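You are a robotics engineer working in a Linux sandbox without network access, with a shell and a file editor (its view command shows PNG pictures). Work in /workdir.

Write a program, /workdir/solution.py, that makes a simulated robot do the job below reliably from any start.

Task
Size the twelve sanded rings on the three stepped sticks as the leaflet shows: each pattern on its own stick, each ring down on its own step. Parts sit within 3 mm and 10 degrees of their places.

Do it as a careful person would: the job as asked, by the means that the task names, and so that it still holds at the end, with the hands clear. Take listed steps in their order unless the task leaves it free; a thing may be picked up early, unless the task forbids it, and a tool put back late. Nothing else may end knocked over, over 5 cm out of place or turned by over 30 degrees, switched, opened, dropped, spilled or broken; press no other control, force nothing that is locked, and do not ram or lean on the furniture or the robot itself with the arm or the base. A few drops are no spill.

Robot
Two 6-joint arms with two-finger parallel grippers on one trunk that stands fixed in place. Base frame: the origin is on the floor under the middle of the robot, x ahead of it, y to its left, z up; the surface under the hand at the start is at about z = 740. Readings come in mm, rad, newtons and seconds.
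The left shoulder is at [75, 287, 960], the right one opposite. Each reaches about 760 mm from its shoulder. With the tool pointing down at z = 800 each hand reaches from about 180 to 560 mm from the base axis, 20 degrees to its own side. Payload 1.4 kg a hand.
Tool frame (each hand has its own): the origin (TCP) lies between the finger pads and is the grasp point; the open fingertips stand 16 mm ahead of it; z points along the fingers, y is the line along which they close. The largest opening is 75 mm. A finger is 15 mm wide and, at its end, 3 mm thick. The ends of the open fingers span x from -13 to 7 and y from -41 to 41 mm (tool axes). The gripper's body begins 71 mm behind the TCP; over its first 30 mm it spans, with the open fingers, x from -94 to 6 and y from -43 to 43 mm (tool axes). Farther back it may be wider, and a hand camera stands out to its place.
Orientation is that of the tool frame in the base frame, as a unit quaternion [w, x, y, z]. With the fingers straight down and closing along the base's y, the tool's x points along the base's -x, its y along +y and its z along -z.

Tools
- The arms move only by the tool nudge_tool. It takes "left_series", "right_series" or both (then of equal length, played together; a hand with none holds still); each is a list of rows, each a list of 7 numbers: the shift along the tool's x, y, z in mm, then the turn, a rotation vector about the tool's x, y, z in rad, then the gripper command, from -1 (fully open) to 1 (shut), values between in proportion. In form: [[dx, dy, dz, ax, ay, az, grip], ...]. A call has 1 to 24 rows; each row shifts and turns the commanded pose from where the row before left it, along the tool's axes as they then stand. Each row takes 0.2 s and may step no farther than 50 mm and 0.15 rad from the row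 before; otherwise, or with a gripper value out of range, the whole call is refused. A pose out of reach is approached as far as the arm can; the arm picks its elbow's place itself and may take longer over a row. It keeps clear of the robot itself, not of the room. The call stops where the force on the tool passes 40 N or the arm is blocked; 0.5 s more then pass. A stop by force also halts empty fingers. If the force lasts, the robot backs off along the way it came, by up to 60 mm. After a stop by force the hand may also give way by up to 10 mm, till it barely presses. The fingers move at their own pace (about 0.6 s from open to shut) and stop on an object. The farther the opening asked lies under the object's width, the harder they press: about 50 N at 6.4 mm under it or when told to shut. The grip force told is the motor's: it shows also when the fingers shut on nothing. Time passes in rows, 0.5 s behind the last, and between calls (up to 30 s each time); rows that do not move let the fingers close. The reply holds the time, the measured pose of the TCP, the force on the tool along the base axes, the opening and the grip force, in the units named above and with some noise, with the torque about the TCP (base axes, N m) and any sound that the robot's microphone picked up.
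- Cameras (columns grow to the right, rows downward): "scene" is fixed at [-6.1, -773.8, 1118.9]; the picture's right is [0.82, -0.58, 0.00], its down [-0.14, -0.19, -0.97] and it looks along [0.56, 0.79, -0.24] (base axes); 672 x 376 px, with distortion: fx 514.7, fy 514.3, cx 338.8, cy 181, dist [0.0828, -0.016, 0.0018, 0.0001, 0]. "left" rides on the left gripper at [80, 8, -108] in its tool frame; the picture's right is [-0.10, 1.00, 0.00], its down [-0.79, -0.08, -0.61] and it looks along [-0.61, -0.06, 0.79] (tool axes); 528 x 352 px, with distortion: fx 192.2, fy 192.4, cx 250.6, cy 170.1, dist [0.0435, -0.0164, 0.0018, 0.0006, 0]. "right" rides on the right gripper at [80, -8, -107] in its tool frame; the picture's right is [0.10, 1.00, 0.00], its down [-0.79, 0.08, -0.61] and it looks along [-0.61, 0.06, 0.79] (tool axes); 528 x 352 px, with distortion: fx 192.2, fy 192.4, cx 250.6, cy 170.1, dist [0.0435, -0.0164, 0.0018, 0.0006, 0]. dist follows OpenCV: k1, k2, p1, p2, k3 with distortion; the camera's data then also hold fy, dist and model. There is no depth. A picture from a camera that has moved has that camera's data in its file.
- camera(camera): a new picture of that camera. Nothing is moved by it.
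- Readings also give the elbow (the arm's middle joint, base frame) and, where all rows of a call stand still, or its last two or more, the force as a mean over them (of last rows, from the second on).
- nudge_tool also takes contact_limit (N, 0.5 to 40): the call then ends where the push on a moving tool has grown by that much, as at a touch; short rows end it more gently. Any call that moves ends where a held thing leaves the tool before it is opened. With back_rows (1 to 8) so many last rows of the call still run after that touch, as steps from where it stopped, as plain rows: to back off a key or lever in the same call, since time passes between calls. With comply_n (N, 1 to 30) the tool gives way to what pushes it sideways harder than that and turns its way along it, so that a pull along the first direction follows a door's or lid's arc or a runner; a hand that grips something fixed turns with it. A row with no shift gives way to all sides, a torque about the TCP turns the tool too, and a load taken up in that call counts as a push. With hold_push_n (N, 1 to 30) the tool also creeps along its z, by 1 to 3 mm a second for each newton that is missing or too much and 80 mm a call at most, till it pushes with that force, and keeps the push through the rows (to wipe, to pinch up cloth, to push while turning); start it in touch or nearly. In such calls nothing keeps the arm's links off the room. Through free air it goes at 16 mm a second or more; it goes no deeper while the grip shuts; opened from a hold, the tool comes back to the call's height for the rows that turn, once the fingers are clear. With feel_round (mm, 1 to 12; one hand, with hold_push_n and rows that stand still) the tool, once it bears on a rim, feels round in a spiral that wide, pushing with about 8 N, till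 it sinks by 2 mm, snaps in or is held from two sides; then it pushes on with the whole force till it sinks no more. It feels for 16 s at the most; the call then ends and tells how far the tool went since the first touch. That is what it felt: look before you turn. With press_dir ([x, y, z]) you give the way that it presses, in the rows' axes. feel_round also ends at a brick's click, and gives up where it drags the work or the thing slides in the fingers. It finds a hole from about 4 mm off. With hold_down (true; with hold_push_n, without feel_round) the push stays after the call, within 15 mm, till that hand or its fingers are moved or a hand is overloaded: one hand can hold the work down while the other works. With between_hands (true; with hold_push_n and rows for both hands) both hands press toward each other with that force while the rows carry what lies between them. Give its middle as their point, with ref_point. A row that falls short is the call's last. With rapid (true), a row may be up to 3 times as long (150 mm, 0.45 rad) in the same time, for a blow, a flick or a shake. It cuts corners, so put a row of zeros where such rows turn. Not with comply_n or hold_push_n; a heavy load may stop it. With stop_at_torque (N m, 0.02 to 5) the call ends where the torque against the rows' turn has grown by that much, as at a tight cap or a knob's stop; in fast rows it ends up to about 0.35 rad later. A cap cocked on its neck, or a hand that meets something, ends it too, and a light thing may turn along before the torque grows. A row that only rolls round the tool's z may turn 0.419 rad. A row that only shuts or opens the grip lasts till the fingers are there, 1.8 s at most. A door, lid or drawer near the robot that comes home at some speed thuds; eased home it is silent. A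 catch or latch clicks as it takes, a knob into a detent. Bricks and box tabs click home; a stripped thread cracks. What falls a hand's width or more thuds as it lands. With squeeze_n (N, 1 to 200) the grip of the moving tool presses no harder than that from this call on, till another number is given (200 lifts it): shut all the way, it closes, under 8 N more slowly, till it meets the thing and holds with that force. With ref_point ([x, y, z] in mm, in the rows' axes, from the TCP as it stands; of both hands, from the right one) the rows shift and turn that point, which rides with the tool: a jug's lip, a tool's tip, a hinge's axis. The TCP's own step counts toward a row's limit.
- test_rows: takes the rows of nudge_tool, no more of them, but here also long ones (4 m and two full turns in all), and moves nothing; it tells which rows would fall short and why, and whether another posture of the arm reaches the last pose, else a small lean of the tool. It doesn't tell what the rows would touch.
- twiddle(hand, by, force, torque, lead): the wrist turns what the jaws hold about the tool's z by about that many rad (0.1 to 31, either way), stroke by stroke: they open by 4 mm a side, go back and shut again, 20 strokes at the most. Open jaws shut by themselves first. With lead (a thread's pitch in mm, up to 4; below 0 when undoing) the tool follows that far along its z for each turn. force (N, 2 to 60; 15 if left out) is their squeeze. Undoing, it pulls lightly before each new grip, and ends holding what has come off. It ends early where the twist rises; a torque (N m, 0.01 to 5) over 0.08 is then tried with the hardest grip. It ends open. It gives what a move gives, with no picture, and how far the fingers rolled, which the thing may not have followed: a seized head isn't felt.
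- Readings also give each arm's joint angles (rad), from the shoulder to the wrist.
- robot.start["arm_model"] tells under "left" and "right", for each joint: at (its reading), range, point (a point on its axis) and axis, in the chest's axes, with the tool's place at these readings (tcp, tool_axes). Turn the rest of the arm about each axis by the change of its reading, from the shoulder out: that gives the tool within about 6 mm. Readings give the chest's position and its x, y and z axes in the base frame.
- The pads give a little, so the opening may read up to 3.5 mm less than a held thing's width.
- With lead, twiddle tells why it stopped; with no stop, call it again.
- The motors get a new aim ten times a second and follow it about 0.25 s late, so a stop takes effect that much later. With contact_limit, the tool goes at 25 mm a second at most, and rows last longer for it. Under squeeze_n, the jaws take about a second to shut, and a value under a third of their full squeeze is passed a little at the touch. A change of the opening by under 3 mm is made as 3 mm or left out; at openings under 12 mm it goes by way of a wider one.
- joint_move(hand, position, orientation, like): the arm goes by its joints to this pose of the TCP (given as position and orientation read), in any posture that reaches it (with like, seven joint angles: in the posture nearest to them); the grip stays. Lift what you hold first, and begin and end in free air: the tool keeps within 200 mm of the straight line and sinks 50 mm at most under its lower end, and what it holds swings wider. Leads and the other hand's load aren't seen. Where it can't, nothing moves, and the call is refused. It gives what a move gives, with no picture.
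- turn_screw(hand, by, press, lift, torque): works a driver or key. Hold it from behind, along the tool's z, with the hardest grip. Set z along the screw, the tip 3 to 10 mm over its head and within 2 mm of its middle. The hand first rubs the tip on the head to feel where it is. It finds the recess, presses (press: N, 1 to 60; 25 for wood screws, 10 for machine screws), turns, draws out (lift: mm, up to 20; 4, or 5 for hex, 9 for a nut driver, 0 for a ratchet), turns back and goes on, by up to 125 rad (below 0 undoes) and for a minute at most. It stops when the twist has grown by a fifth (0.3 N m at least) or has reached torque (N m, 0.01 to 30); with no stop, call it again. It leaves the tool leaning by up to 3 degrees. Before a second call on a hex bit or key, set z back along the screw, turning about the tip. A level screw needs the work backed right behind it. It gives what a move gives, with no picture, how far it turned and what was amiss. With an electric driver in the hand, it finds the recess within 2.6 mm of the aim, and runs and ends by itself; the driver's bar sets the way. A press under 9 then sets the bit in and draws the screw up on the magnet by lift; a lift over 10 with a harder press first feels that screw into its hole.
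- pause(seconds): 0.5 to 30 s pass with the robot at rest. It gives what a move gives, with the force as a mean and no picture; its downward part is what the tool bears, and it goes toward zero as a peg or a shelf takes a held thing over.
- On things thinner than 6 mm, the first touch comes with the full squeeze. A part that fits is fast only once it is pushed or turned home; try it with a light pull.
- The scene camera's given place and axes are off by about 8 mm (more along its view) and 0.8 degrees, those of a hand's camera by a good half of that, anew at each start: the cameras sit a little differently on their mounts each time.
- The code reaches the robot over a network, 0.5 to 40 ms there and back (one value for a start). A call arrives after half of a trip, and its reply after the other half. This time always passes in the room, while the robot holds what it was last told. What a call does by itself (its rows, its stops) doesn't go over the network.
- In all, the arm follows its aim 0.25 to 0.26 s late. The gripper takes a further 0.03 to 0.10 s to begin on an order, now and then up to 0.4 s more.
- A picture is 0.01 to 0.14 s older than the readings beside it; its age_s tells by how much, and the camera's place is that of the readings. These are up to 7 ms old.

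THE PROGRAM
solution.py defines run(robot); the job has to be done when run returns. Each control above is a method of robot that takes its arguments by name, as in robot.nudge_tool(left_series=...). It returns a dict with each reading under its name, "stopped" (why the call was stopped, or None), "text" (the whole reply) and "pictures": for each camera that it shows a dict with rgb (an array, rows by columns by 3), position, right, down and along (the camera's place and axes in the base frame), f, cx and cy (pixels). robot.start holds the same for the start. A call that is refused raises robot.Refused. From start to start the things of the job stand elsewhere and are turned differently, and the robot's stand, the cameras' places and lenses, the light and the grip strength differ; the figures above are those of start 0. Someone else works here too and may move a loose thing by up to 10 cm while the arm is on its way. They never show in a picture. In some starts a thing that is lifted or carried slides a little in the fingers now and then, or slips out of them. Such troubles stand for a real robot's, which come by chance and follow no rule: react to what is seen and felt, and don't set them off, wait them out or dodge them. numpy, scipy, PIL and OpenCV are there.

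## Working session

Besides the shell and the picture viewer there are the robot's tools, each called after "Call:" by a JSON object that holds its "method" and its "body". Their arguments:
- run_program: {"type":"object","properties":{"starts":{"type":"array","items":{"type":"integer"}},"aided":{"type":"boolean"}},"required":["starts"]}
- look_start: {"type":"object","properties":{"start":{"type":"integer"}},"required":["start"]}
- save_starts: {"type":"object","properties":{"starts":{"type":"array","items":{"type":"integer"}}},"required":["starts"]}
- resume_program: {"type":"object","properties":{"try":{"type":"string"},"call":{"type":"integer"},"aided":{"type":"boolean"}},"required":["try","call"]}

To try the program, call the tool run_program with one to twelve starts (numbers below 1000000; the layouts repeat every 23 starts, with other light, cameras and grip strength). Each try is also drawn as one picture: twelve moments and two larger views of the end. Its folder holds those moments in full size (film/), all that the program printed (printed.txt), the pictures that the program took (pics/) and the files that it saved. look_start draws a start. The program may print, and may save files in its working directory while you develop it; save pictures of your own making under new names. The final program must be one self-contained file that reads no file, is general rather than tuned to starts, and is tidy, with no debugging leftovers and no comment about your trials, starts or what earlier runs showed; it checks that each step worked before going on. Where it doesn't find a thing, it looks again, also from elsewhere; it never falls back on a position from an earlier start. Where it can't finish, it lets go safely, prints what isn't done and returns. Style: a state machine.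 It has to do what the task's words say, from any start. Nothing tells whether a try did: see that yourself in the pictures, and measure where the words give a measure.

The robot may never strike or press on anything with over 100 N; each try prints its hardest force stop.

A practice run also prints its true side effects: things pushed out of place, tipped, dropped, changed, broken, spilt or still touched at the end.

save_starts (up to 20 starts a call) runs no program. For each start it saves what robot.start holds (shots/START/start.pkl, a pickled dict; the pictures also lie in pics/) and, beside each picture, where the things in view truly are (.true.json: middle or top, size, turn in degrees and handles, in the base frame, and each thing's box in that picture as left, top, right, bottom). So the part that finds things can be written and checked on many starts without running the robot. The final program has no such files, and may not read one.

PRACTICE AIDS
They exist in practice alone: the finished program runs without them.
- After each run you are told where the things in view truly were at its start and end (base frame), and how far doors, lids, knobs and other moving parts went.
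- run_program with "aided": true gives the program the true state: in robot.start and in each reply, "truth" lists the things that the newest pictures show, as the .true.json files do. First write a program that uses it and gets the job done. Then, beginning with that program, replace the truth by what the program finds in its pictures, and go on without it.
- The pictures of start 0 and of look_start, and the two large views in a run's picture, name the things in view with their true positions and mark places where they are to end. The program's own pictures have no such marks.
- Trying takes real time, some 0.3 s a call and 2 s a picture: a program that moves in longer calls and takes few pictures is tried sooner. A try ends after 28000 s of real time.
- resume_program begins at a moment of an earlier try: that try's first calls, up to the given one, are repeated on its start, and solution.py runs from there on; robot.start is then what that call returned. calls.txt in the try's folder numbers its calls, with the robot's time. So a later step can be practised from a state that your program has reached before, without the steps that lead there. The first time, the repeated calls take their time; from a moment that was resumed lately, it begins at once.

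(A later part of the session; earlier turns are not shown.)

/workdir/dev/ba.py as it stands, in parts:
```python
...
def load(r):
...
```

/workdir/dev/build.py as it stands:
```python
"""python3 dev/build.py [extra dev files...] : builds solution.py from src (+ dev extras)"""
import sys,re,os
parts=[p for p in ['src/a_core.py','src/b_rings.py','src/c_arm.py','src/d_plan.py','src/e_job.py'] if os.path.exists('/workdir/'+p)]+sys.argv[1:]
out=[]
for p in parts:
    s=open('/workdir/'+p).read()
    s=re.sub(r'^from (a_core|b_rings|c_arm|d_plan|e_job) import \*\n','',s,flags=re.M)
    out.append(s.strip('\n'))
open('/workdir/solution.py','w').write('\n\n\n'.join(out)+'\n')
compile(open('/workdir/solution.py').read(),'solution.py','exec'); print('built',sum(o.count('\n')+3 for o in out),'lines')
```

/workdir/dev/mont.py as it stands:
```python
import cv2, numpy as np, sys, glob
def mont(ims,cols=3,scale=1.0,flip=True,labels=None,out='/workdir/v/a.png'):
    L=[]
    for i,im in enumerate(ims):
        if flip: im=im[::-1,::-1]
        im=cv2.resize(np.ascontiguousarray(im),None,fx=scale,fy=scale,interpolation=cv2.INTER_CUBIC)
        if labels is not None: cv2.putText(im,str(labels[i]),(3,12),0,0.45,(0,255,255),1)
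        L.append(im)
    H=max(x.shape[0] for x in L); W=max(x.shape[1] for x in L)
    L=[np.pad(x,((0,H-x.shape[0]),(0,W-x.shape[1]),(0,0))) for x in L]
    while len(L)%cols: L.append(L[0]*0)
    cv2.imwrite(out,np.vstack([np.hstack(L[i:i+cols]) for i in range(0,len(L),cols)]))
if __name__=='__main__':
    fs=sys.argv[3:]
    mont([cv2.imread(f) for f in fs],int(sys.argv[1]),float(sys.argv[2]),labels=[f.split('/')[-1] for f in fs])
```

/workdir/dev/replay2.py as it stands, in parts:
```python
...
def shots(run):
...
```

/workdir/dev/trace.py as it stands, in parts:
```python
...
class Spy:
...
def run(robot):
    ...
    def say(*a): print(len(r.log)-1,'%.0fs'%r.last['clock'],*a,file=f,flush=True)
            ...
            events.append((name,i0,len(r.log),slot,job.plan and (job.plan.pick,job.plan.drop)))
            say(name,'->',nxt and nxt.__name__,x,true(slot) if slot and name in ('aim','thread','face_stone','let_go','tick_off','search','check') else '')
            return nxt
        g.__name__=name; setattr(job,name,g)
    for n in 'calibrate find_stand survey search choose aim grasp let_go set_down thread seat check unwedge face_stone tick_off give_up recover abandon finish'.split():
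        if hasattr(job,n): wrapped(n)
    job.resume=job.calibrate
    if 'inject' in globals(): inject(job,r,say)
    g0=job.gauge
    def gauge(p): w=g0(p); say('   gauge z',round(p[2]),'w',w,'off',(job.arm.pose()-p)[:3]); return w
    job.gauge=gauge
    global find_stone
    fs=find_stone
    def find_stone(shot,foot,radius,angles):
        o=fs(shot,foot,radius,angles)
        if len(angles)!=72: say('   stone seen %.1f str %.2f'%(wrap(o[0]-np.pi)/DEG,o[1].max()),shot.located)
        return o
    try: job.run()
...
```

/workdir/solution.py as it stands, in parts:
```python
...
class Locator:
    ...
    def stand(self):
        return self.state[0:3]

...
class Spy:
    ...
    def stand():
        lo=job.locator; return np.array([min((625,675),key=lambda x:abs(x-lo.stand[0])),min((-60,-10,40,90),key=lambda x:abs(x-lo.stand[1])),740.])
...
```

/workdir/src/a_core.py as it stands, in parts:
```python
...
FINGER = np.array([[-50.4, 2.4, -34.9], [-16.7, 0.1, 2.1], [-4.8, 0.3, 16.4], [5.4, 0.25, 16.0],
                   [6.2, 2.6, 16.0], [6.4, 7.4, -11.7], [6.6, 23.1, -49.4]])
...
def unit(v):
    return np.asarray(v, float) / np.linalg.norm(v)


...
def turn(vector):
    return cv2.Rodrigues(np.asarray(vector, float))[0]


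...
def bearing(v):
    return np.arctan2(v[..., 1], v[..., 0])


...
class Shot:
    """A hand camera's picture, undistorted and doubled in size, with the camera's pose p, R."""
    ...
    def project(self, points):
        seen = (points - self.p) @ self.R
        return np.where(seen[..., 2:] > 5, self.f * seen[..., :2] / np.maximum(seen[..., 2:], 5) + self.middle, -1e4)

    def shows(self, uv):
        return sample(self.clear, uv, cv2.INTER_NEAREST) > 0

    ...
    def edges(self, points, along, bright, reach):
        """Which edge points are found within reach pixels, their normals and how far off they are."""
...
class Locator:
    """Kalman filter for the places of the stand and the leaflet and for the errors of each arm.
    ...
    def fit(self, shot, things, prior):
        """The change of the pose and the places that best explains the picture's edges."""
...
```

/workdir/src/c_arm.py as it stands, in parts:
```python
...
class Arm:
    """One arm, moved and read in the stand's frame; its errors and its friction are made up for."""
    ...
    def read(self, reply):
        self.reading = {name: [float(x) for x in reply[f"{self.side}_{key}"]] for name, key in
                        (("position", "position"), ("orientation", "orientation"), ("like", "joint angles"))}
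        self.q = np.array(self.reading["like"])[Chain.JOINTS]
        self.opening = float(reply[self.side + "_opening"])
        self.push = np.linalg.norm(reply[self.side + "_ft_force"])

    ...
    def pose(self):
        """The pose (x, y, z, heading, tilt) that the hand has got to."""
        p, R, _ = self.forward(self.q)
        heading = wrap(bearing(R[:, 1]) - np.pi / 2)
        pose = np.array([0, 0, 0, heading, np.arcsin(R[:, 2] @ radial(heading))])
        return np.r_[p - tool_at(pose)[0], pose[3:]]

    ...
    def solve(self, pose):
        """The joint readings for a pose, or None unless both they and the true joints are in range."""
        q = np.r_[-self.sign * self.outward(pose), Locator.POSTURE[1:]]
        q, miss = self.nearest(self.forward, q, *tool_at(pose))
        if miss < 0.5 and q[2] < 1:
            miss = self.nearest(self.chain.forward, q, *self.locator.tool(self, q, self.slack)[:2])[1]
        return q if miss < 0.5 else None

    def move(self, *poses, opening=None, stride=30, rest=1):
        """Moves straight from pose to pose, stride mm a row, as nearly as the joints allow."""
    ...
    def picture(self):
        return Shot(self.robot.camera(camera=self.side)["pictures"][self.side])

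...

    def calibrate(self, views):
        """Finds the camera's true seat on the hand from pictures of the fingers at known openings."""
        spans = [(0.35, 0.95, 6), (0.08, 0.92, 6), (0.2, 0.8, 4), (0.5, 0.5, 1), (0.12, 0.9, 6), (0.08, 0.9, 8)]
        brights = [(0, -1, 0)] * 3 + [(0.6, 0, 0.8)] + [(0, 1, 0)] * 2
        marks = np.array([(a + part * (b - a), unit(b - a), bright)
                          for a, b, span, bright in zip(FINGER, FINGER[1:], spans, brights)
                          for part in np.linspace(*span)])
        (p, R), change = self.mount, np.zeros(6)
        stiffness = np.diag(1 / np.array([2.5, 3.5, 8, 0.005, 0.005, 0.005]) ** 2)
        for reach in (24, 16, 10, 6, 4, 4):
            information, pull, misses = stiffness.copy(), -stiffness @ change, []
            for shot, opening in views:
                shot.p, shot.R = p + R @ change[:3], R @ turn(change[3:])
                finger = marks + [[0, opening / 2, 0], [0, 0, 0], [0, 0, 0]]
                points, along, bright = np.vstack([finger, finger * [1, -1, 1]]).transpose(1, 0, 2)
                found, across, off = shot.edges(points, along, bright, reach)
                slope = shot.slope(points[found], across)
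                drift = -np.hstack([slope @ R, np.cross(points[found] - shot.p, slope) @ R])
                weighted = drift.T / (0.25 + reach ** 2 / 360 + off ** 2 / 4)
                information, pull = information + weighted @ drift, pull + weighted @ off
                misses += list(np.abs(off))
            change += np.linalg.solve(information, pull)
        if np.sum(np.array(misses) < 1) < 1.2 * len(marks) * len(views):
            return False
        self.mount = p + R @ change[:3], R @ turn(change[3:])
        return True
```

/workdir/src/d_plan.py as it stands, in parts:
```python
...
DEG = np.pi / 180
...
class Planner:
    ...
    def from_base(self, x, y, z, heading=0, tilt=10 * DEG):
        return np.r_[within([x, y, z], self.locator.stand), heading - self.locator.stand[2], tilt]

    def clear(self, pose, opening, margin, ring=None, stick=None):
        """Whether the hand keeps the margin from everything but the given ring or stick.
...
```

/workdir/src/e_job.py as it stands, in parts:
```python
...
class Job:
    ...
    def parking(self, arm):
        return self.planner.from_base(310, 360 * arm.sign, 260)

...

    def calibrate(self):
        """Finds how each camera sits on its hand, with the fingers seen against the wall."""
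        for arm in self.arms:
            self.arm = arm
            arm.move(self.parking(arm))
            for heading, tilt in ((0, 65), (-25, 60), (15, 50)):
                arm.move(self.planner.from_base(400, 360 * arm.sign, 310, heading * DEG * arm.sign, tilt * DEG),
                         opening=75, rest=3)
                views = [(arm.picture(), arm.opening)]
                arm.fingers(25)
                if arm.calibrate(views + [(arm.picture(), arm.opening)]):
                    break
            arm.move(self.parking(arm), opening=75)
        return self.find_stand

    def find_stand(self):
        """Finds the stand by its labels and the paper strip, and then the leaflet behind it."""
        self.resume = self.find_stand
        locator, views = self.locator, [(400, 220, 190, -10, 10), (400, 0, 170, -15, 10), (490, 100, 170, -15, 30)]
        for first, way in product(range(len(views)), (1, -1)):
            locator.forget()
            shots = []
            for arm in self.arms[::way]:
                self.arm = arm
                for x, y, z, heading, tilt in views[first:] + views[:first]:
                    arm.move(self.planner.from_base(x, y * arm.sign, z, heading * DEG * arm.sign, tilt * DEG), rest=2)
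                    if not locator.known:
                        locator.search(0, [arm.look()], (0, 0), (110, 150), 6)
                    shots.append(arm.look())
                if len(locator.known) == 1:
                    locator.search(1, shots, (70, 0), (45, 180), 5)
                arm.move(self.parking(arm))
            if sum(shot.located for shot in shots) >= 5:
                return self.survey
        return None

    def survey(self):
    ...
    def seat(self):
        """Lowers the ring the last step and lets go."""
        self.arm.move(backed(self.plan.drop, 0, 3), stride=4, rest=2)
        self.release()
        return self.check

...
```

```bash
cd /workdir; cat dev/common.py; cat > dev/g1.py <<'E'
from common import *
from c_arm import *
from mont import mont
L=pickle.load(open('/workdir/runs/024_start1026/log.pkl','rb'))
class FR:
    def __init__(s,start): s.start=start
a=Arm(FR(L[0][2]),'left',Locator())
V=[(Shot(o['pictures']['left']),o['left_opening'] if 'left_opening' in o else L[i-1][2]['left_opening']) for i,(n,k,o) in enumerate(L[:21]) if n=='camera' and k['camera']=='left']
print([v[1] for v in V],a.mount[0])
ims=[]
for shot,op in V[:2]+V[4:6]:
    shot.p,shot.R=a.mount; im=shot.rgb[...,::-1].copy()
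    for m in (1,-1):
        uv=shot.project((FINGER+[0,op/2,0])*[1,m,1]); cv2.polylines(im,[uv.round().astype(np.int32)],False,(0,255,0),1)
    ims.append(im)
mont(ims,2,0.75)
E
cd dev; python3 g1.py
```

```text
import sys,pickle; sys.path.insert(0,'/workdir/src')
from a_core import *
np.set_printoptions(precision=2,suppress=True,linewidth=170)
RUNS=['006_start%d'%i for i in (2,7,9,10,15,16,20,22)]+['005_start%d'%i for i in (0,1,3,21)]
def show(ims,cols=3,scale=1.0):
    from mont import mont
    mont(ims,cols,scale,False)
def upright(shot,pts=(),cols=((0,0,255),(255,0,0),(0,200,0),(0,255,255))):
    im=shot.rgb[...,::-1].copy()
    for P,c in zip(pts,cols):
        for u in shot.project(np.reshape(P,(-1,3))): cv2.circle(im,(int(round(u[0])),int(round(u[1]))),2,c,-1)
    return im[::-1,::-1].copy()
def cached(r):
    S,T,st,lf=pickle.load(open(f'/workdir/runs/{r}/cache.pkl','rb'))
    for s in S: s.gray=cv2.cvtColor(s.rgb,cv2.COLOR_RGB2GRAY).astype(np.float32)+15; s.p=within(s.p-BENCH*UP,st); s.R=turn(-st[2]*UP)@s.R@np.diag([-1.,-1,1])
    for t in T.values(): t['c']=within(np.array(t['centre'])-BENCH*UP,st)
    return S,T,st,lf
[75.0, 54.0, 75.0, 54.5, 74.5, 50.6] [  79.29    8.47 -107.6 ]
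```

View /workdir/v/a.png

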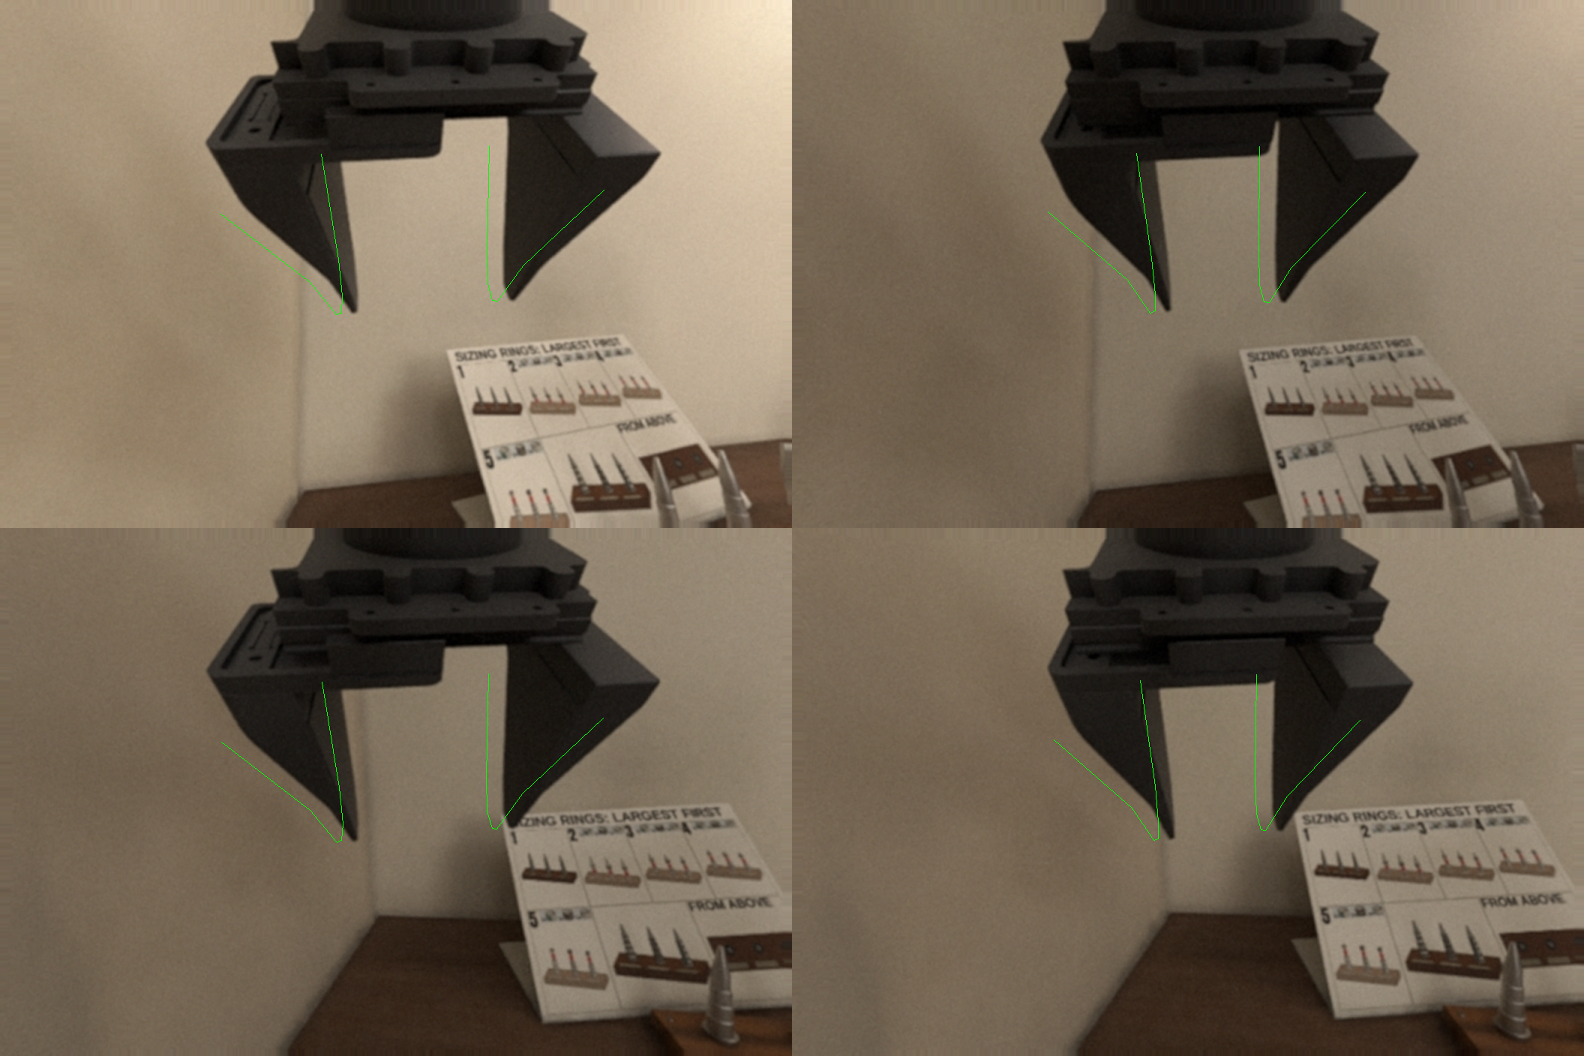

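```bash
cd /workdir; cat > dev/g2.py <<'E'
"""collect calibration views of all traced runs"""
from common import *
import glob,os
out={}
for f in sorted(glob.glob('/workdir/runs/01[2-9]_*/log.pkl')+glob.glob('/workdir/runs/02*_*/log.pkl')):
    run=f.split('/')[-2]
    L=pickle.load(open(f,'rb'))
    if L[0][0]!='start' or len(L)<30: continue
    V={'left':[],'right':[]}
    for i,(n,k,o) in enumerate(L[:22]):
        if n=='camera':
            s=k['camera']
            if o['pictures'][s]['position'][2]>1000 and abs(o['pictures'][s]['along'][2])<0.6: V[s].append((o['pictures'][s],L[i-1][2][s+'_opening'],o.get(s+'_opening'),L[i+1][2].get(s+'_opening')))
    st={k:v for k,v in L[0][2].items()}
    out[run]=(st,V)
    print(run,{s:[(v[1],v[2],round(v[0].get('age_s',-1),2)) for v in V[s]] for s in V},flush=True)
pickle.dump(out,open('calib.pkl','wb'))
E
cd dev; python3 g2.py | cut -c1-250
```

```text
012_start0 {'left': [(75.0, None, 0.11), (24.0, None, 0.11)], 'right': [(75.0, None, 0.1), (24.0, None, 0.11)]}
012_start4 {'left': [(74.9, None, 0.04), (24.0, None, 0.02)], 'right': [(74.9, None, 0.02), (24.0, None, 0.02)]}
013_start100 {'left': [(75.1, None, 0.08), (24.0, None, 0.1)], 'right': [(75.1, None, 0.08), (24.0, None, 0.09)]}
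013_start102 {'left': [(75.0, None, 0.13), (24.1, None, 0.1)], 'right': [(75.0, None, 0.13), (24.1, None, 0.12)]}
013_start106 {'left': [(75.1, None, 0.05), (23.8, None, 0.05)], 'right': [(75.1, None, 0.04), (24.1, None, 0.02)]}
013_start113 {'left': [(75.0, None, 0.03), (24.2, None, 0.03)], 'right': [(75.0, None, 0.04), (24.6, None, 0.01)]}
013_start114 {'left': [(75.0, None, 0.04), (24.1, None, 0.03)], 'right': [(75.0, None, 0.02), (24.1, None, 0.05)]}
013_start93 {'left': [(74.9, None, 0.04), (24.3, None, 0.04)], 'right': [(74.9, None, 0.04), (25.8, None, 0.02)]}
013_start94 {'left': [(75.1, None, 0.04), (23.9, None, 0.01)], 'right': [(75.1, None, 0.02), (24.1, None, 0.04)]}
013_start95 {'left': [(75.1, None, 0.1), (24.1, None, 0.07)], 'right': [(75.1, None, 0.08), (24.1, None, 0.1)]}
013_start97 {'left': [(74.9, None, 0.03), (24.0, None, 0.03)], 'right': [(74.9, None, 0.02), (24.0, None, 0.05)]}
013_start98 {'left': [(75.0, None, 0.04), (24.0, None, 0.02)], 'right': [(75.0, None, 0.03), (24.0, None, 0.04)]}
014_start106 {'left': [(75.1, None, 0.02), (51.0, None, 0.04)], 'right': [(75.1, None, 0.03), (53.9, None, 0.03)]}
014_start116 {'left': [(75.0, None, 0.04), (54.1, None, 0.01)], 'right': [(75.0, None, 0.03), (51.2, None, 0.04)]}
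014_start117 {'left': [(75.0, None, 0.05), (54.0, None, 0.04)], 'right': [(75.0, None, 0.04), (48.1, None, 0.03)]}
014_start122 {'left': [(75.0, None, 0.05), (51.0, None, 0.02)], 'right': [(75.0, None, 0.05), (39.0, None, 0.03)]}
014_start125 {'left': [(75.1, None, 0.04), (54.0, None, 0.02)], 'right': [(75.1, None, 0.02), (54.0, None, 0.05)]}
014_start137 {'left': [(75.0, None, 0.02), (39.0, None, 0.04), (75.0, None, 0.05), (54.2, None, 0.04), (75.0, None, 0.03), (54.0, None, 0.03)], 'right': [(75.0, None, 0.02), (54.0, None, 0.03)]}
015_start1001 {'left': [(75.0, None, 0.02), (54.0, None, 0.04)], 'right': [(75.0, None, 0.02), (56.0, None, 0.02)]}
015_start1002 {'left': [(74.9, None, 0.02), (36.3, None, 0.03)], 'right': [(74.9, None, 0.04), (54.1, None, 0.02)]}
015_start1003 {'left': [(75.0, None, 0.11), (54.0, None, 0.14)], 'right': [(75.0, None, 0.11), (54.0, None, 0.11), (75.0, None, 0.11), (54.0, None, 0.12)]}
015_start1004 {'left': [(74.9, None, 0.1), (54.7, None, 0.1), (74.9, None, 0.1), (54.0, None, 0.1)], 'right': [(74.9, None, 0.11), (51.1, None, 0.11), (74.9, None, 0.12), (54.0, None, 0.12)]}
015_start1005 {'left': [(74.9, None, 0.04), (54.0, None, 0.05)], 'right': [(74.9, None, 0.03), (27.0, None, 0.02)]}
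015_start1006 {'left': [(75.0, None, 0.11), (54.5, None, 0.1)], 'right': [(75.0, None, 0.11), (51.2, None, 0.1)]}
015_start1007 {'left': [(74.9, None, 0.08), (50.8, None, 0.1)], 'right': [(74.9, None, 0.07), (51.2, None, 0.1)]}
015_start1008 {'left': [(75.0, None, 0.02), (51.0, None, 0.04)], 'right': [(75.0, None, 0.04), (54.0, None, 0.04)]}
016_start1009 {'left': [(74.9, None, 0.11), (54.0, None, 0.1), (74.9, None, 0.09), (55.9, None, 0.11), (74.9, None, 0.09)], 'right': [(74.9, None, 0.09), (54.3, None, 0.09), (74.9, None, 0.09), (54.0, None, 0.1)]}
016_start1010 {'left': [(75.0, None, 0.1), (53.0, None, 0.1)], 'right': [(75.0, None, 0.11), (54.0, None, 0.12)]}
016_start1011 {'left': [(75.0, None, 0.02), (54.0, None, 0.03)], 'right': [(75.0, None, 0.04), (54.0, None, 0.02)]}
016_start1012 {'left': [(74.9, None, 0.03), (53.9, None, 0.02)], 'right': [(74.9, None, 0.03), (53.9, None, 0.03)]}
016_start1013 {'left': [(75.0, None, 0.05), (51.4, None, 0.04)], 'right': [(75.0, None, 0.03), (51.0, None, 0.02)]}
016_start1014 {'left': [(75.0, None, 0.03), (59.0, None, 0.04)], 'right': [(75.0, None, 0.02), (48.6, None, 0.03), (74.6, None, 0.03)]}
016_start1015 {'left': [(75.0, None, 0.07), (54.3, None, 0.08)], 'right': [(75.0, None, 0.08), (45.0, None, 0.07), (75.0, None, 0.1), (54.0, None, 0.09), (75.0, None, 0.08), (51.3, None, 0.1)]}
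016_start1016 {'left': [(75.0, None, 0.04), (54.0, None, 0.04)], 'right': [(75.0, None, 0.05), (54.0, None, 0.02)]}
016_start1017 {'left': [(75.0, None, 0.04), (54.0, None, 0.05)], 'right': [(75.0, None, 0.04), (54.0, None, 0.04)]}
016_start1018 {'left': [(74.9, None, 0.08), (30.1, None, 0.09)], 'right': [(74.9, None, 0.09), (54.4, None, 0.07)]}
016_start1019 {'left': [(74.9, None, 0.11), (54.0, None, 0.12)], 'right': [(74.9, None, 0.12), (50.9, None, 0.13), (74.9, None, 0.12), (54.2, None, 0.12)]}
016_start1020 {'left': [(75.0, None, 0.04), (48.0, None, 0.04)], 'right': [(75.0, None, 0.05), (54.0, None, 0.04)]}
017_start201 {'left': [(75.0, None, 0.12), (54.0, None, 0.09), (75.0, None, 0.1), (54.0, None, 0.12)], 'right': [(75.0, None, 0.11), (48.0, None, 0.1)]}
017_start202 {'left': [(74.9, None, 0.03), (54.0, None, 0.04)], 'right': [(74.9, None, 0.04), (54.0, None, 0.05)]}
017_start203 {'left': [(75.1, None, 0.03), (54.1, None, 0.04)], 'right': [(75.1, None, 0.05), (54.1, None, 0.03)]}
017_start204 {'left': [(75.1, None, 0.04), (54.0, None, 0.04)], 'right': [(75.1, None, 0.02), (50.9, None, 0.05)]}
018_start1017 {'left': [(75.0, None, 0.05), (44.9, None, 0.05)], 'right': [(75.0, None, 0.03), (54.0, None, 0.03)]}
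018_start203 {'left': [(75.1, None, 0.05), (51.0, None, 0.04)], 'right': [(75.1, None, 0.05), (54.1, None, 0.03)]}
019_start203 {'left': [(75.1, None, 0.03), (53.0, None, 0.05)], 'right': [(75.1, None, 0.04), (54.1, None, 0.02)]}
019_start206 {'left': [(75.0, None, 0.03), (51.1, None, 0.03)], 'right': [(75.0, None, 0.03), (54.3, None, 0.04)]}
019_start208 {'left': [(74.9, None, 0.04), (51.1, None, 0.04)], 'right': [(74.9, None, 0.03), (54.0, None, 0.04)]}
020_start203 {'left': [(75.1, None, 0.03), (53.4, None, 0.04)], 'right': [(75.1, None, 0.04), (42.2, None, 0.05), (75.1, None, 0.05), (54.1, None, 0.04)]}
020_start206 {'left': [(75.0, None, 0.05), (54.1, None, 0.02)], 'right': [(75.0, None, 0.03), (48.3, None, 0.04)]}
021_start209 {'left': [(75.1, None, 0.03), (51.0, None, 0.05)], 'right': [(75.1, None, 0.04), (42.1, None, 0.05)]}
021_start210 {'left': [(75.0, None, 0.09), (51.1, None, 0.09), (75.0, None, 0.09), (51.3, None, 0.08)], 'right': [(75.0, None, 0.1), (45.8, None, 0.07)]}
021_start211 {'left': [(75.0, None, 0.02), (53.9, None, 0.03)], 'right': [(75.0, None, 0.04), (53.0, None, 0.03)]}
021_start212 {'left': [(75.0, None, 0.03), (45.2, None, 0.03)], 'right': [(75.0, None, 0.04), (57.7, None, 0.03), (74.8, None, 0.05), (54.3, None, 0.03)]}
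024_start1026 {'left': [(75.0, None, 0.03), (54.0, None, 0.05), (75.0, None, 0.05), (54.5, None, 0.04), (74.5, None, 0.04), (50.6, None, 0.05)], 'right': [(75.0, None, 0.04), (48.0, None, 0.03)]}
```

```bash
cd /workdir; python3 - <<'E'
p='src/c_arm.py'; s=open(p).read()
i=s.index('    def calibrate(self, views):')
s=s[:i]+'''    def calibrate(self):
        """Finds the camera's true seat on the hand from pictures of the fingers; False if none fits."""
        views = []
        for opening in (75, 25):
            self.run([], opening, rest=10)
            views.append((self.picture(), self.opening))
        fits = [self.fit_mount(views, np.array([0, y, z, 0, 0, 0.0])) for y, z in product((0, -7, 7), (0, -12, 12))]
        share, mount = max(fits, key=lambda fit: fit[0])
        if share > 0.7:
            self.mount = mount
        return share > 0.7

    def fit_mount(self, views, change):
        """Fits the fingers' outlines from a guessed change of the seat; gives the share that fits and the seat."""
        spans = [(0.35, 0.95, 6), (0.08, 0.92, 6), (0.2, 0.8, 4), (0.5, 0.5, 1), (0.12, 0.9, 6), (0.08, 0.9, 8)]
        brights = [(0, -1, 0)] * 3 + [(0.6, 0, 0.8)] + [(0, 1, 0)] * 2
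        marks = np.array([(a + part * (b - a), unit(b - a), bright)
                          for a, b, span, bright in zip(FINGER, FINGER[1:], spans, brights)
                          for part in np.linspace(*span)])
        (p, R), stiffness = self.mount, np.diag(1 / np.array([2.5, 3.5, 8, 0.005, 0.005, 0.005]) ** 2)
        for reach in (24, 24, 16, 10, 6, 4, 4):
            information, pull, misses = stiffness.copy(), -stiffness @ change, []
            for shot, opening in views:
                shot.p, shot.R = p + R @ change[:3], R @ turn(change[3:])
                finger = marks + [[0, opening / 2, 0], [0, 0, 0], [0, 0, 0]]
                points, along, bright = np.vstack([finger, finger * [1, -1, 1]]).transpose(1, 0, 2)
                found, across, off = shot.edges(points, along, bright, reach)
                slope = shot.slope(points[found], across)
                drift = -np.hstack([slope @ R, np.cross(points[found] - shot.p, slope) @ R])
                weighted = drift.T / (0.25 + reach ** 2 / 360 + off ** 2 / 4)
                information, pull = information + weighted @ drift, pull + weighted @ off
                misses += list(np.abs(off))
            change = change + np.linalg.solve(information, pull)
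        share = np.sum(np.array(misses) < 1) / (2 * len(marks) * len(views))
        return share, (p + R @ change[:3], R @ turn(change[3:]))
'''
open(p,'w').write(s)
E
head -5 src/c_arm.py; head -12 src/a_core.py
cat > dev/g3.py <<'E'
from common import *
from c_arm import *
from itertools import product
import time
D=pickle.load(open('calib.pkl','rb')); rng=np.random.default_rng(0)
class FR:
    def __init__(s,start): s.start=start
def best(a,views):
    fits=[a.fit_mount(views,np.array([0,y,z,0,0,0.])) for y,z in product((0,-7,7),(0,-12,12))]
    return max(fits,key=lambda f:f[0]),[round(f[0],2) for f in fits]
C=[]
for run,(st,V) in D.items():
    for s in V:
        a=Arm(FR(st),s,Locator()); nom=a.mount
        views=[(Shot(p),o) for p,o,_,_ in V[s][:2] if o>74 or o<25]
        t=time.time(); (sh,m),al=best(a,views); t=time.time()-t; ch=(m[0]-nom[0])@nom[1]; C.append(ch)
        bad=0; worst=0
        for k in range(6):
            a.mount=(m[0]+nom[1]@(rng.uniform(-1,1,3)*[6,13,22]),m[1]@turn(rng.normal(0,.006,3)))
            (s2,m2),_=best(a,views); e=np.linalg.norm((np.array([0,0,10.])-m2[0])@m2[1]-(np.array([0,0,10.])-m[0])@m[1]); bad+=s2<=.7; worst=max(worst,e*(s2>.7))
        print(run,s,len(views),'%.2f'%sh,ch,sum(x>.7 for x in al),'| bad',bad,'worst %.2f'%worst,'%.1fs'%t,flush=True)
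print(np.std(C,0),np.abs(C).max(0))
E
cd dev; python3 g3.py > g3.txt; tail -1 g3.txt; awk '{print}' g3.txt | head -26; grep 1026 g3.txt; grep -vc "bad 0" g3.txt
```

```text
from a_core import *


# ---------------------------------------------------------------------------------------- arms

"""Sorts twelve rings by pattern and size onto three stepped sticks, largest first.

The hand cameras find the rings, and the outlines of the stand and the leaflet in each picture
correct the arms' readings. The fingers gauge each ring when they take it and again on its step.
The state machine is the class Job.
"""
from collections import namedtuple
from contextlib import suppress
from functools import cache
from itertools import product

import cv2
[2.98 2.74 5.39] [ 8.09  7.83 13.24]
012_start0 left 2 1.00 [-7.34 -4.21  1.25] 9 | bad 0 worst 0.04 0.1s
012_start0 right 2 1.00 [-0.81  5.2   1.49] 8 | bad 0 worst 0.04 0.1s
012_start4 left 2 1.00 [0.56 3.55 6.99] 8 | bad 0 worst 0.06 0.1s
012_start4 right 2 1.00 [-2.77  2.35 -8.89] 9 | bad 0 worst 0.04 0.1s
013_start100 left 2 1.00 [ 3.62 -1.96  5.74] 9 | bad 0 worst 0.03 0.1s
013_start100 right 2 1.00 [ 1.28 -2.47  4.83] 9 | bad 0 worst 0.03 0.1s
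013_start102 left 2 1.00 [-1.35 -1.5  -0.24] 9 | bad 0 worst 0.06 0.1s
013_start102 right 2 1.00 [1.2  1.67 2.4 ] 9 | bad 0 worst 0.05 0.1s
013_start106 left 2 1.00 [-1.32 -0.    1.23] 9 | bad 0 worst 0.03 0.1s
013_start106 right 2 0.98 [-6.18  3.15 -5.63] 9 | bad 0 worst 0.02 0.1s
013_start113 left 2 1.00 [ 2.77 -2.2  -3.98] 9 | bad 0 worst 0.06 0.1s
013_start113 right 2 1.00 [-6.56 -2.42  4.41] 9 | bad 0 worst 0.03 0.1s
013_start114 left 2 1.00 [1.51 0.16 0.14] 9 | bad 0 worst 0.03 0.1s
013_start114 right 2 1.00 [ 0.54 -2.25  7.2 ] 9 | bad 0 worst 0.09 0.1s
013_start93 left 2 1.00 [-2.23 -0.05 -3.85] 9 | bad 0 worst 0.06 0.1s
013_start93 right 1 1.00 [-0.69 -1.99  3.83] 9 | bad 0 worst 0.11 0.1s
013_start94 left 2 1.00 [ 2.73 -3.18  2.79] 9 | bad 0 worst 0.06 0.1s
013_start94 right 2 1.00 [-1.84  2.94 -5.17] 9 | bad 0 worst 0.05 0.1s
013_start95 left 2 1.00 [ 1.09 -4.55 -1.99] 9 | bad 0 worst 0.05 0.1s
013_start95 right 2 1.00 [-0.2  -1.67  4.02] 9 | bad 0 worst 0.04 0.1s
013_start97 left 2 1.00 [ 0.09 -1.06 -2.64] 9 | bad 0 worst 0.03 0.1s
013_start97 right 2 1.00 [-2.43 -4.09 -3.  ] 9 | bad 0 worst 0.05 0.1s
013_start98 left 2 1.00 [-0.02  2.87  2.76] 9 | bad 0 worst 0.03 0.1s
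013_start98 right 2 1.00 [-5.13 -2.72  5.3 ] 9 | bad 0 worst 0.03 0.1s
014_start106 left 1 1.00 [-1.32 -0.    1.21] 8 | bad 0 worst 0.04 0.0s
014_start106 right 1 1.00 [-6.05  3.12 -5.58] 7 | bad 0 worst 0.07 0.0s
024_start1026 left 1 1.00 [ 8.09 -1.17  1.24] 5 | bad 0 worst 0.10 0.0s
024_start1026 right 1 1.00 [ 1.13 -2.25 -0.25] 9 | bad 0 worst 0.10 0.0s
2
```

```bash
cd /workdir; sed -i 's/fits = \[self.fit_mount(views, np.array(\[0, y, z, 0, 0, 0.0\])) for y, z in product((0, -7, 7), (0, -12, 12))\]/fits = [self.fit_mount(views, np.r_[shift, np.zeros(4)]) for shift in product((0, -7, 7), repeat=2)]/; s/np.array(\[2.5, 3.5, 8, 0.005/np.array([3.5, 3.5, 8, 0.005/' src/c_arm.py; grep -n "fits = \|3.5, 3.5" src/c_arm.py
sed -i 's/fits=\[a.fit_mount(views,np.array(\[0,y,z,0,0,0.\])) for y,z in product((0,-7,7),(0,-12,12))\]/fits=[a.fit_mount(views,np.r_[sh,0,0,0,0.]) for sh in product((0,-7,7),repeat=2)]/; s/\*\[6,13,22\]/*[14,14,22]/' dev/g3.py; cd dev; python3 g3.py > g3.txt; tail -1 g3.txt; grep -v "bad 0" g3.txt; sort -k4,4n g3.txt | head -5; awk '{print $(NF-1)}' g3.txt | sort -n | tail -4;  grep 1026 g3.txt
```

```text
182:        fits = [self.fit_mount(views, np.r_[shift, np.zeros(4)]) for shift in product((0, -7, 7), repeat=2)]
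195:        (p, R), stiffness = self.mount, np.diag(1 / np.array([3.5, 3.5, 8, 0.005, 0.005, 0.005]) ** 2)
[3.02 2.74 5.39] [ 8.23  7.82 13.24]
012_start4 left 2 1.00 [0.56 3.55 6.99] 7 | bad 1 worst 0.06 0.1s
013_start97 left 2 1.00 [ 0.09 -1.06 -2.64] 9 | bad 1 worst 0.03 0.1s
014_start106 left 1 1.00 [-1.34 -0.    1.21] 8 | bad 1 worst 0.04 0.0s
015_start1001 left 1 1.00 [-0.78 -2.48  5.6 ] 8 | bad 1 worst 0.11 0.0s
015_start1002 left 1 1.00 [-1.77  1.02  2.09] 9 | bad 2 worst 0.08 0.0s
015_start1003 right 1 1.00 [ 4.52 -4.04  5.17] 6 | bad 2 worst 0.04 0.0s
015_start1006 left 1 1.00 [-3.8   2.92  2.7 ] 5 | bad 1 worst 0.12 0.0s
015_start1007 left 1 1.00 [ 4.34 -0.39 -4.02] 6 | bad 1 worst 0.16 0.0s
016_start1010 right 1 1.00 [-2.01  0.91 -7.15] 7 | bad 1 worst 0.10 0.0s
016_start1015 right 1 1.00 [-2.35 -2.31  1.08] 9 | bad 1 worst 0.13 0.0s
016_start1016 left 1 1.00 [ 0.74  7.82 -1.68] 5 | bad 1 worst 0.16 0.0s
016_start1016 right 1 1.00 [-2.31  0.66 -3.52] 8 | bad 1 worst 0.09 0.1s
016_start1017 right 1 1.00 [-2.14 -0.33  2.26] 9 | bad 1 worst 0.15 0.1s
017_start202 right 1 1.00 [ 4.03  0.19 -2.46] 6 | bad 1 worst 0.15 0.0s
017_start204 left 1 1.00 [-1.14  0.8   1.97] 9 | bad 1 worst 0.06 0.0s
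018_start203 left 1 1.00 [-2.   -0.57 -9.55] 5 | bad 1 worst 0.15 0.1s
019_start206 right 1 1.00 [ 0.89  3.3  -4.34] 8 | bad 1 worst 0.12 0.0s
020_start203 left 1 1.00 [-2.02 -0.57 -9.56] 5 | bad 1 worst 0.09 0.0s
[3.02 2.74 5.39] [ 8.23  7.82 13.24]
[3.02 2.74 5.39] [ 8.23  7.82 13.24]
013_start106 right 2 0.98 [-6.21  3.15 -5.63] 6 | bad 0 worst 0.03 0.1s
012_start0 left 2 1.00 [-7.36 -4.21  1.26] 6 | bad 0 worst 0.04 0.1s
012_start0 right 2 1.00 [-0.81  5.2   1.49] 8 | bad 0 worst 0.04 0.1s
012_start4 left 2 1.00 [0.56 3.55 6.99] 7 | bad 1 worst 0.06 0.1s
0.17
0.18
0.19
7.82
024_start1026 left 1 1.00 [ 8.23 -1.16  1.26] 5 | bad 0 worst 0.12 0.0s
024_start1026 right 1 1.00 [ 1.16 -2.25 -0.25] 9 | bad 0 worst 0.10 0.0s
```

```bash
cd /workdir; sed -i 's/for shift in product((0, -7, 7), repeat=2)\]/for shift in product(range(-12, 13, 6), repeat=2)]/' src/c_arm.py; sed -i 's/product((0,-7,7),repeat=2)/product(range(-12,13,6),repeat=2)/' dev/g3.py; cd dev; python3 g3.py > g3.txt; grep -v "bad 0" g3.txt; awk '{print $(NF-1)}' g3.txt | sort -n | tail -4; cd ..; awk 'length>120' src/*.py; python3 - <<'E'
p='/workdir/src/e_job.py'; s=open(p).read()
a=s[s.index('    def calibrate(self):'):s.index('    def find_stand(self):')]
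b='''    def calibrate(self):
        """Finds how each camera sits on its hand, with the fingers seen against the wall."""
        for arm in self.arms:
            self.arm = arm
            arm.move(self.parking(arm))
            for heading, tilt in ((0, 65), (-25, 60), (15, 50)):
                arm.move(self.planner.from_base(400, 360 * arm.sign, 310, heading * DEG * arm.sign, tilt * DEG))
                calibrated = arm.calibrate()
                if calibrated:
                    break
            arm.move(self.parking(arm), opening=75)
            if not calibrated:
                print(f"The {arm.side} camera does not show the fingers as expected.")
                return None
        return self.find_stand

'''
s=s.replace(a,b); open(p,'w').write(s)
E
```

```text
[3.02 2.74 5.39] [ 8.23  7.82 13.24]
0.17
0.18
0.19
7.82
```

```bash
cd /workdir; cat > dev/g4.py <<'E'
"""python3 dev/g4.py run: replays a traced try and saves its located shots (stand frame) with the truth"""
import sys,pickle,os,numpy as np,tempfile
run=sys.argv[1]
L=pickle.load(open(f'/workdir/runs/{run}/log.pkl','rb')); G={}; exec(open(f'/workdir/runs/{run}/solution.py').read(),G); os.chdir(tempfile.mkdtemp())
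class Stop(BaseException): pass
class Fake:
    class Refused(Exception): pass
    start=L[0][2]; i=0; T={t['name']:t for t in start.get('truth',[])}
    def __getattr__(s,n):
        def f(**k):
            s.i+=1
            if s.i>=len(L): raise Stop
            assert L[s.i][0]==n,(s.i,n); s.T={**s.T,**{t['name']:t for t in L[s.i][2].get('truth',[])}}; return L[s.i][2]
        return f
fk=Fake(); A=G['Arm']; lk=A.look; out=[]
def look(a):
    s=lk(a); out.append(dict(i=fk.i,side=a.side,pic=L[fk.i][2]['pictures'][a.side],p=s.p,R=s.R,clear=np.packbits(s.clear),located=s.located,T=fk.T,stand=a.locator.stand.copy())); return s
A.look=look; G['pickle']=type('P',(),{'dump':staticmethod(lambda *a:None)})
try: G['run'](fk)
except Stop: pass
pickle.dump(out,open(f'/workdir/runs/{run}/shots.pkl','wb')); print(len(out))
E
(python3 dev/g4.py 024_start1026 | tail -1 & python3 dev/g4.py 014_start122 | tail -1; wait); grep -h "tilt [3-9][0-9]\b" runs/*/log.txt -l
```

```text
213
184
runs/014_start122/log.txt
runs/024_start1026/log.txt
```

```bash
cd /workdir; cat dev/faults.py; python3 - <<'E'
import pickle
L=pickle.load(open('/workdir/runs/024_start1026/log.pkl','rb'))
for n,k,o in L[200:210]:
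    for t in o.get('truth',[]):
        if t['name']=='large turquoise ring': print(t)
E
```

```text
def inject(job,r,say):
    """dev only: makes drops, slides and wrong beliefs to exercise the recovery"""
    rng=np.random.default_rng(int(abs(r.start['left_position'][0]*1000+r.start['right_position'][1]*37))); done=set()
    KINDS=['drop1','drop2','drop3','drop4','moved','late','slide','tilt','adrift1','adrift2','press','missstick','adrift3','press','short','hardstick']
    todo={slot:k for slot,k in zip(job.slots,rng.permutation(KINDS)) if rng.random()<0.8}
    def due(*kinds):
        slot=job.slots[0]
        if todo.get(slot) in kinds and slot not in done: done.add(slot); say('FAULT',todo[slot],slot); return todo[slot]
    def drop(a): a.fingers(45); a.fingers(0); raise Blocked('injected drop')
    for a in job.arms:
        def wrapmove(a,m=None):
            m=a.move
            def move(*poses,**k):
                if job.width is not None and job.resume==job.check and len(poses)==2:
                    if due('drop2'): m(between(a.pose(),poses[0],10)[rng.integers(3,9)],**k); drop(a)
                    if due('drop3'): m(poses[0],backed(poses[1],rng.uniform(0,30)),**k); drop(a)
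                    if due('hardstick'):
                        m(*poses,**k); p=poses[1]+np.r_[10*radial(rng.uniform(-3.14,3.14)),0,0]; m(p,raised(p,TIP-50),stride=8,rest=2); raise Blocked('injected hard')
                    if due('missstick'):
                        off=np.r_[rng.uniform(7,13)*radial(rng.uniform(-3.14,3.14)),0,0]; job.plan=job.plan._replace(drop=job.plan.drop+off); m(*poses,**k); p=poses[1]+off
                        try: m(p,raised(p,TIP-18),stride=8,rest=2)
                        finally: job.plan=job.plan._replace(drop=job.plan.drop-off)
                        say('   missstick',a.pose()[:3],a.push,a.opening); return
                m(*poses,**k)
                if job.width is not None and len(poses)==3 and due('adrift2'): raise Blocked('injected adrift')
                if job.width is not None and len(poses)==1 and poses[0][2]==TIP-18 and due('adrift3'): raise Blocked('injected adrift')
                if job.width is None and job.resume==job.choose and len(poses)==3 and job.slots and due('adrift1'): raise Blocked('injected adrift')
                if job.width is not None and len(poses)==3 and due('drop1'): drop(a)
                if job.width is not None and len(poses)==1 and poses[0][2]==TIP-18 and due('drop4'): drop(a)
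            a.move=move
        wrapmove(a)
    aim,grasp=job.aim,job.grasp
    def aim2():
        if due('moved'):
            d=np.r_[rng.uniform(40,70)*unit(-job.plan.pick[:3]+[-220,0,0]),0,0]; job.plan.ring.spot=job.plan.ring.spot+d[:3]; job.plan.ring.sightings=[]; job.plan=job.plan._replace(pick=job.plan.pick+d)
        return aim()
    def grasp2():
        p=job.plan.pick; k=due('late','slide','tilt') if job.plan.drop[2]>0 else None
        if job.plan.drop[2]>0 and due('press'): job.arm.move(p+[0,0,8,0,0],p-[0,0,70,0,0],stride=5)
        if job.plan.drop[2]>0 and due('short'):
            a=job.arm; job.travel(a,job.planner.from_base(450,250*a.sign,300,0,40*DEG)); P,R=a.command; a.command=(P-[0,0,450],R); a.run([a.aim],None,2); say('   no short'); raise Blocked('injected')
        if k=='late': p=p+np.r_[rng.uniform(10,25)*radial(p[3]+rng.choice([-1.57,1.57,3.14])),0,0]
        if k=='slide': p=backed(p,rng.choice([-4,6]),rng.uniform(0,4))
        if k=='tilt': p=p-[0,0,0,0,rng.uniform(15,25)*DEG]; p=p if job.arm.solve(p) is not None else job.plan.pick
        job.plan=job.plan._replace(pick=p); return grasp()
    tick=job.tick_off
    def tick2():
        n=tick()
        if len(job.slots)==1 and rng.random()<0.6: say('FAULT abandon'); job.stops=TRIES-1; raise Blocked('injected abandon')
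        return n
    tick2.__name__='tick_off'; job.tick_off=tick2
    aim2.__name__='aim'; grasp2.__name__='grasp'; job.aim,job.grasp=aim2,grasp2
{'name': 'large turquoise ring', 'centre': [492.0, 67.0, 753.0], 'size': [23.0, 27.0, 11.0], 'yaw': 65.0, 'tilt': 72, 'foot_top_z': [740.0, 766.0]}
{'name': 'large turquoise ring', 'centre': [499.0, 70.0, 751.0], 'size': [23.0, 27.0, 11.0], 'yaw': 162.0, 'tilt': 90, 'foot_top_z': [733.0, 769.0]}
{'name': 'large turquoise ring', 'centre': [499.0, 70.0, 751.0], 'size': [23.0, 27.0, 11.0], 'yaw': 162.0, 'tilt': 90, 'foot_top_z': [733.0, 769.0]}
{'name': 'large turquoise ring', 'centre': [499.0, 70.0, 751.0], 'size': [23.0, 27.0, 11.0], 'yaw': 162.0, 'tilt': 90, 'foot_top_z': [733.0, 769.0]}
{'name': 'large turquoise ring', 'centre': [499.0, 70.0, 751.0], 'size': [23.0, 27.0, 11.0], 'yaw': 162.0, 'tilt': 90, 'foot_top_z': [733.0, 769.0]}
{'name': 'large turquoise ring', 'centre': [499.0, 70.0, 751.0], 'size': [23.0, 27.0, 11.0], 'yaw': 162.0, 'tilt': 90, 'foot_top_z': [733.0, 769.0]}
{'name': 'large turquoise ring', 'centre': [499.0, 70.0, 751.0], 'size': [23.0, 27.0, 11.0], 'yaw': 162.0, 'tilt': 90, 'foot_top_z': [733.0, 769.0]}
{'name': 'large turquoise ring', 'centre': [499.0, 70.0, 751.0], 'size': [23.0, 27.0, 11.0], 'yaw': 162.0, 'tilt': 90, 'foot_top_z': [733.0, 769.0]}
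{'name': 'large turquoise ring', 'centre': [499.0, 70.0, 751.0], 'size': [23.0, 27.0, 11.0], 'yaw': 162.0, 'tilt': 90, 'foot_top_z': [733.0, 769.0]}
{'name': 'large turquoise ring', 'centre': [499.0, 70.0, 751.0], 'size': [23.0, 27.0, 11.0], 'yaw': 162.0, 'tilt': 90, 'foot_top_z': [733.0, 769.0]}
```

```bash
cd /workdir; cat > dev/edgelib.py <<'E'
from common import *
from b_rings import *
from mont import mont
def shots(run):
    for d in pickle.load(open(f'/workdir/runs/{run}/shots.pkl','rb')):
        s=Shot(d['pic']); s.p,s.R,s.located=d['p'],d['R'],d['located']; s.clear=np.unpackbits(d['clear'])[:s.clear.size].reshape(s.clear.shape); s.i=d['i']; s.side=d['side']
        st=d['stand']; st=np.array([min((625,675),key=lambda x:abs(x-st[0])),min((-60,-10,40,90),key=lambda x:abs(x-st[1])),740.])
        s.T={k:dict(t,c=np.array(t['centre'])-st) for k,t in d['T'].items()}
        s.edge=[t for k,t in s.T.items() if ('ring' in k or 'band' in k) and t['tilt']>75 and t['tilt']<105 and t['c'][2]<20]
        yield s
def crop(s,c,h=40,z=2):
    u=s.project(c[None])[0]; im=cv2.getRectSubPix(s.rgb[...,::-1].copy(),(2*h,2*h),tuple(map(float,u))); return cv2.resize(im,None,fx=z,fy=z,interpolation=cv2.INTER_CUBIC)
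E
cat > dev/g5.py <<'E'
from edgelib import *
ims=[];lab=[]
for run in sys.argv[1:]:
    got=[]
    for s in shots(run):
        for t in s.edge:
            c=t['c']; d=s.p-c
            if s.shows(s.project(c[None]))[0] and np.linalg.norm(d)<260 and all(np.linalg.norm(s.p-g)>30 for g in got):
                got.append(s.p); ims.append(np.clip(crop(s,c)*1.5,0,255).astype(np.uint8)); lab.append('%d a%.0f e%.0f'%(s.i,np.degrees(bearing(d)),np.degrees(np.arcsin(unit(d)[2]))))
    print(run,s.edge,len(got))
mont(ims[:48],8,1,True,lab)
E
cd dev; python3 g5.py 024_start1026 014_start122
```

```text
024_start1026 [{'name': 'large turquoise ring', 'centre': [499.0, 70.0, 751.0], 'size': [23.0, 27.0, 11.0], 'yaw': 162.0, 'tilt': 90, 'foot_top_z': [733.0, 769.0], 'c': array([-126.,   80.,   11.])}] 17
014_start122 [{'name': 'small plain band', 'centre': [541.0, 151.0, 750.0], 'size': [19.0, 19.0, 10.0], 'yaw': 87.0, 'tilt': 90, 'foot_top_z': [738.0, 763.0], 'c': array([-84., 111.,  10.])}] 8
```

View /workdir/v/a.png

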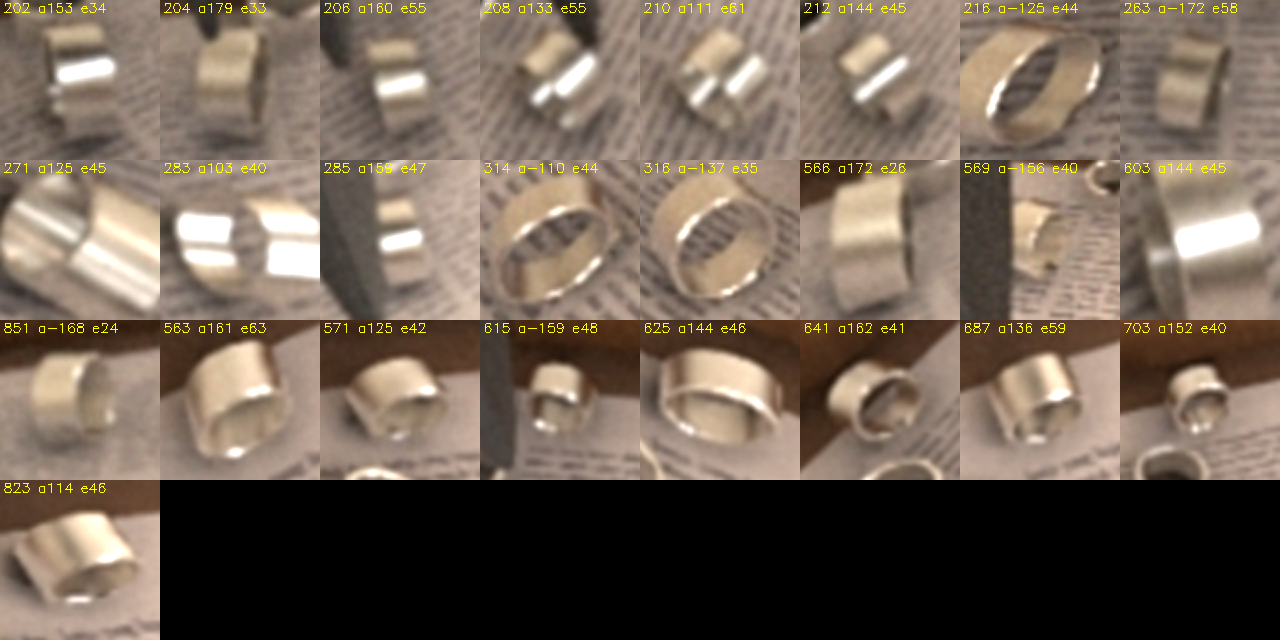

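```bash
cd /workdir; python3 - <<'E'
p='dev/trace.py'; s=open(p).read()
s=s.replace("""    g0=job.gauge
""","""    for a in job.arms:
        def watch(a):
            lk,cal=a.look,a.calibrate
            def look():
                s=lk()
                if not s.located and job.locator.known: say('   unlocated',a.side,a.pose()[:3]); counts['X unlocated']=counts.get('X unlocated',0)+1
                return s
            def calibrate():
                m=a.mount; ok=cal(); say('   calib',a.side,ok,(a.mount[0]-m[0])@m[1],a.opening)
                if not ok: counts['X calib']=counts.get('X calib',0)+1
                return ok
            a.look,a.calibrate=look,calibrate
        watch(a)
    g0=job.gauge
""")
open(p,'w').write(s)
E
python3 dev/build.py dev/trace.py
```

```text
built 1408 lines
```

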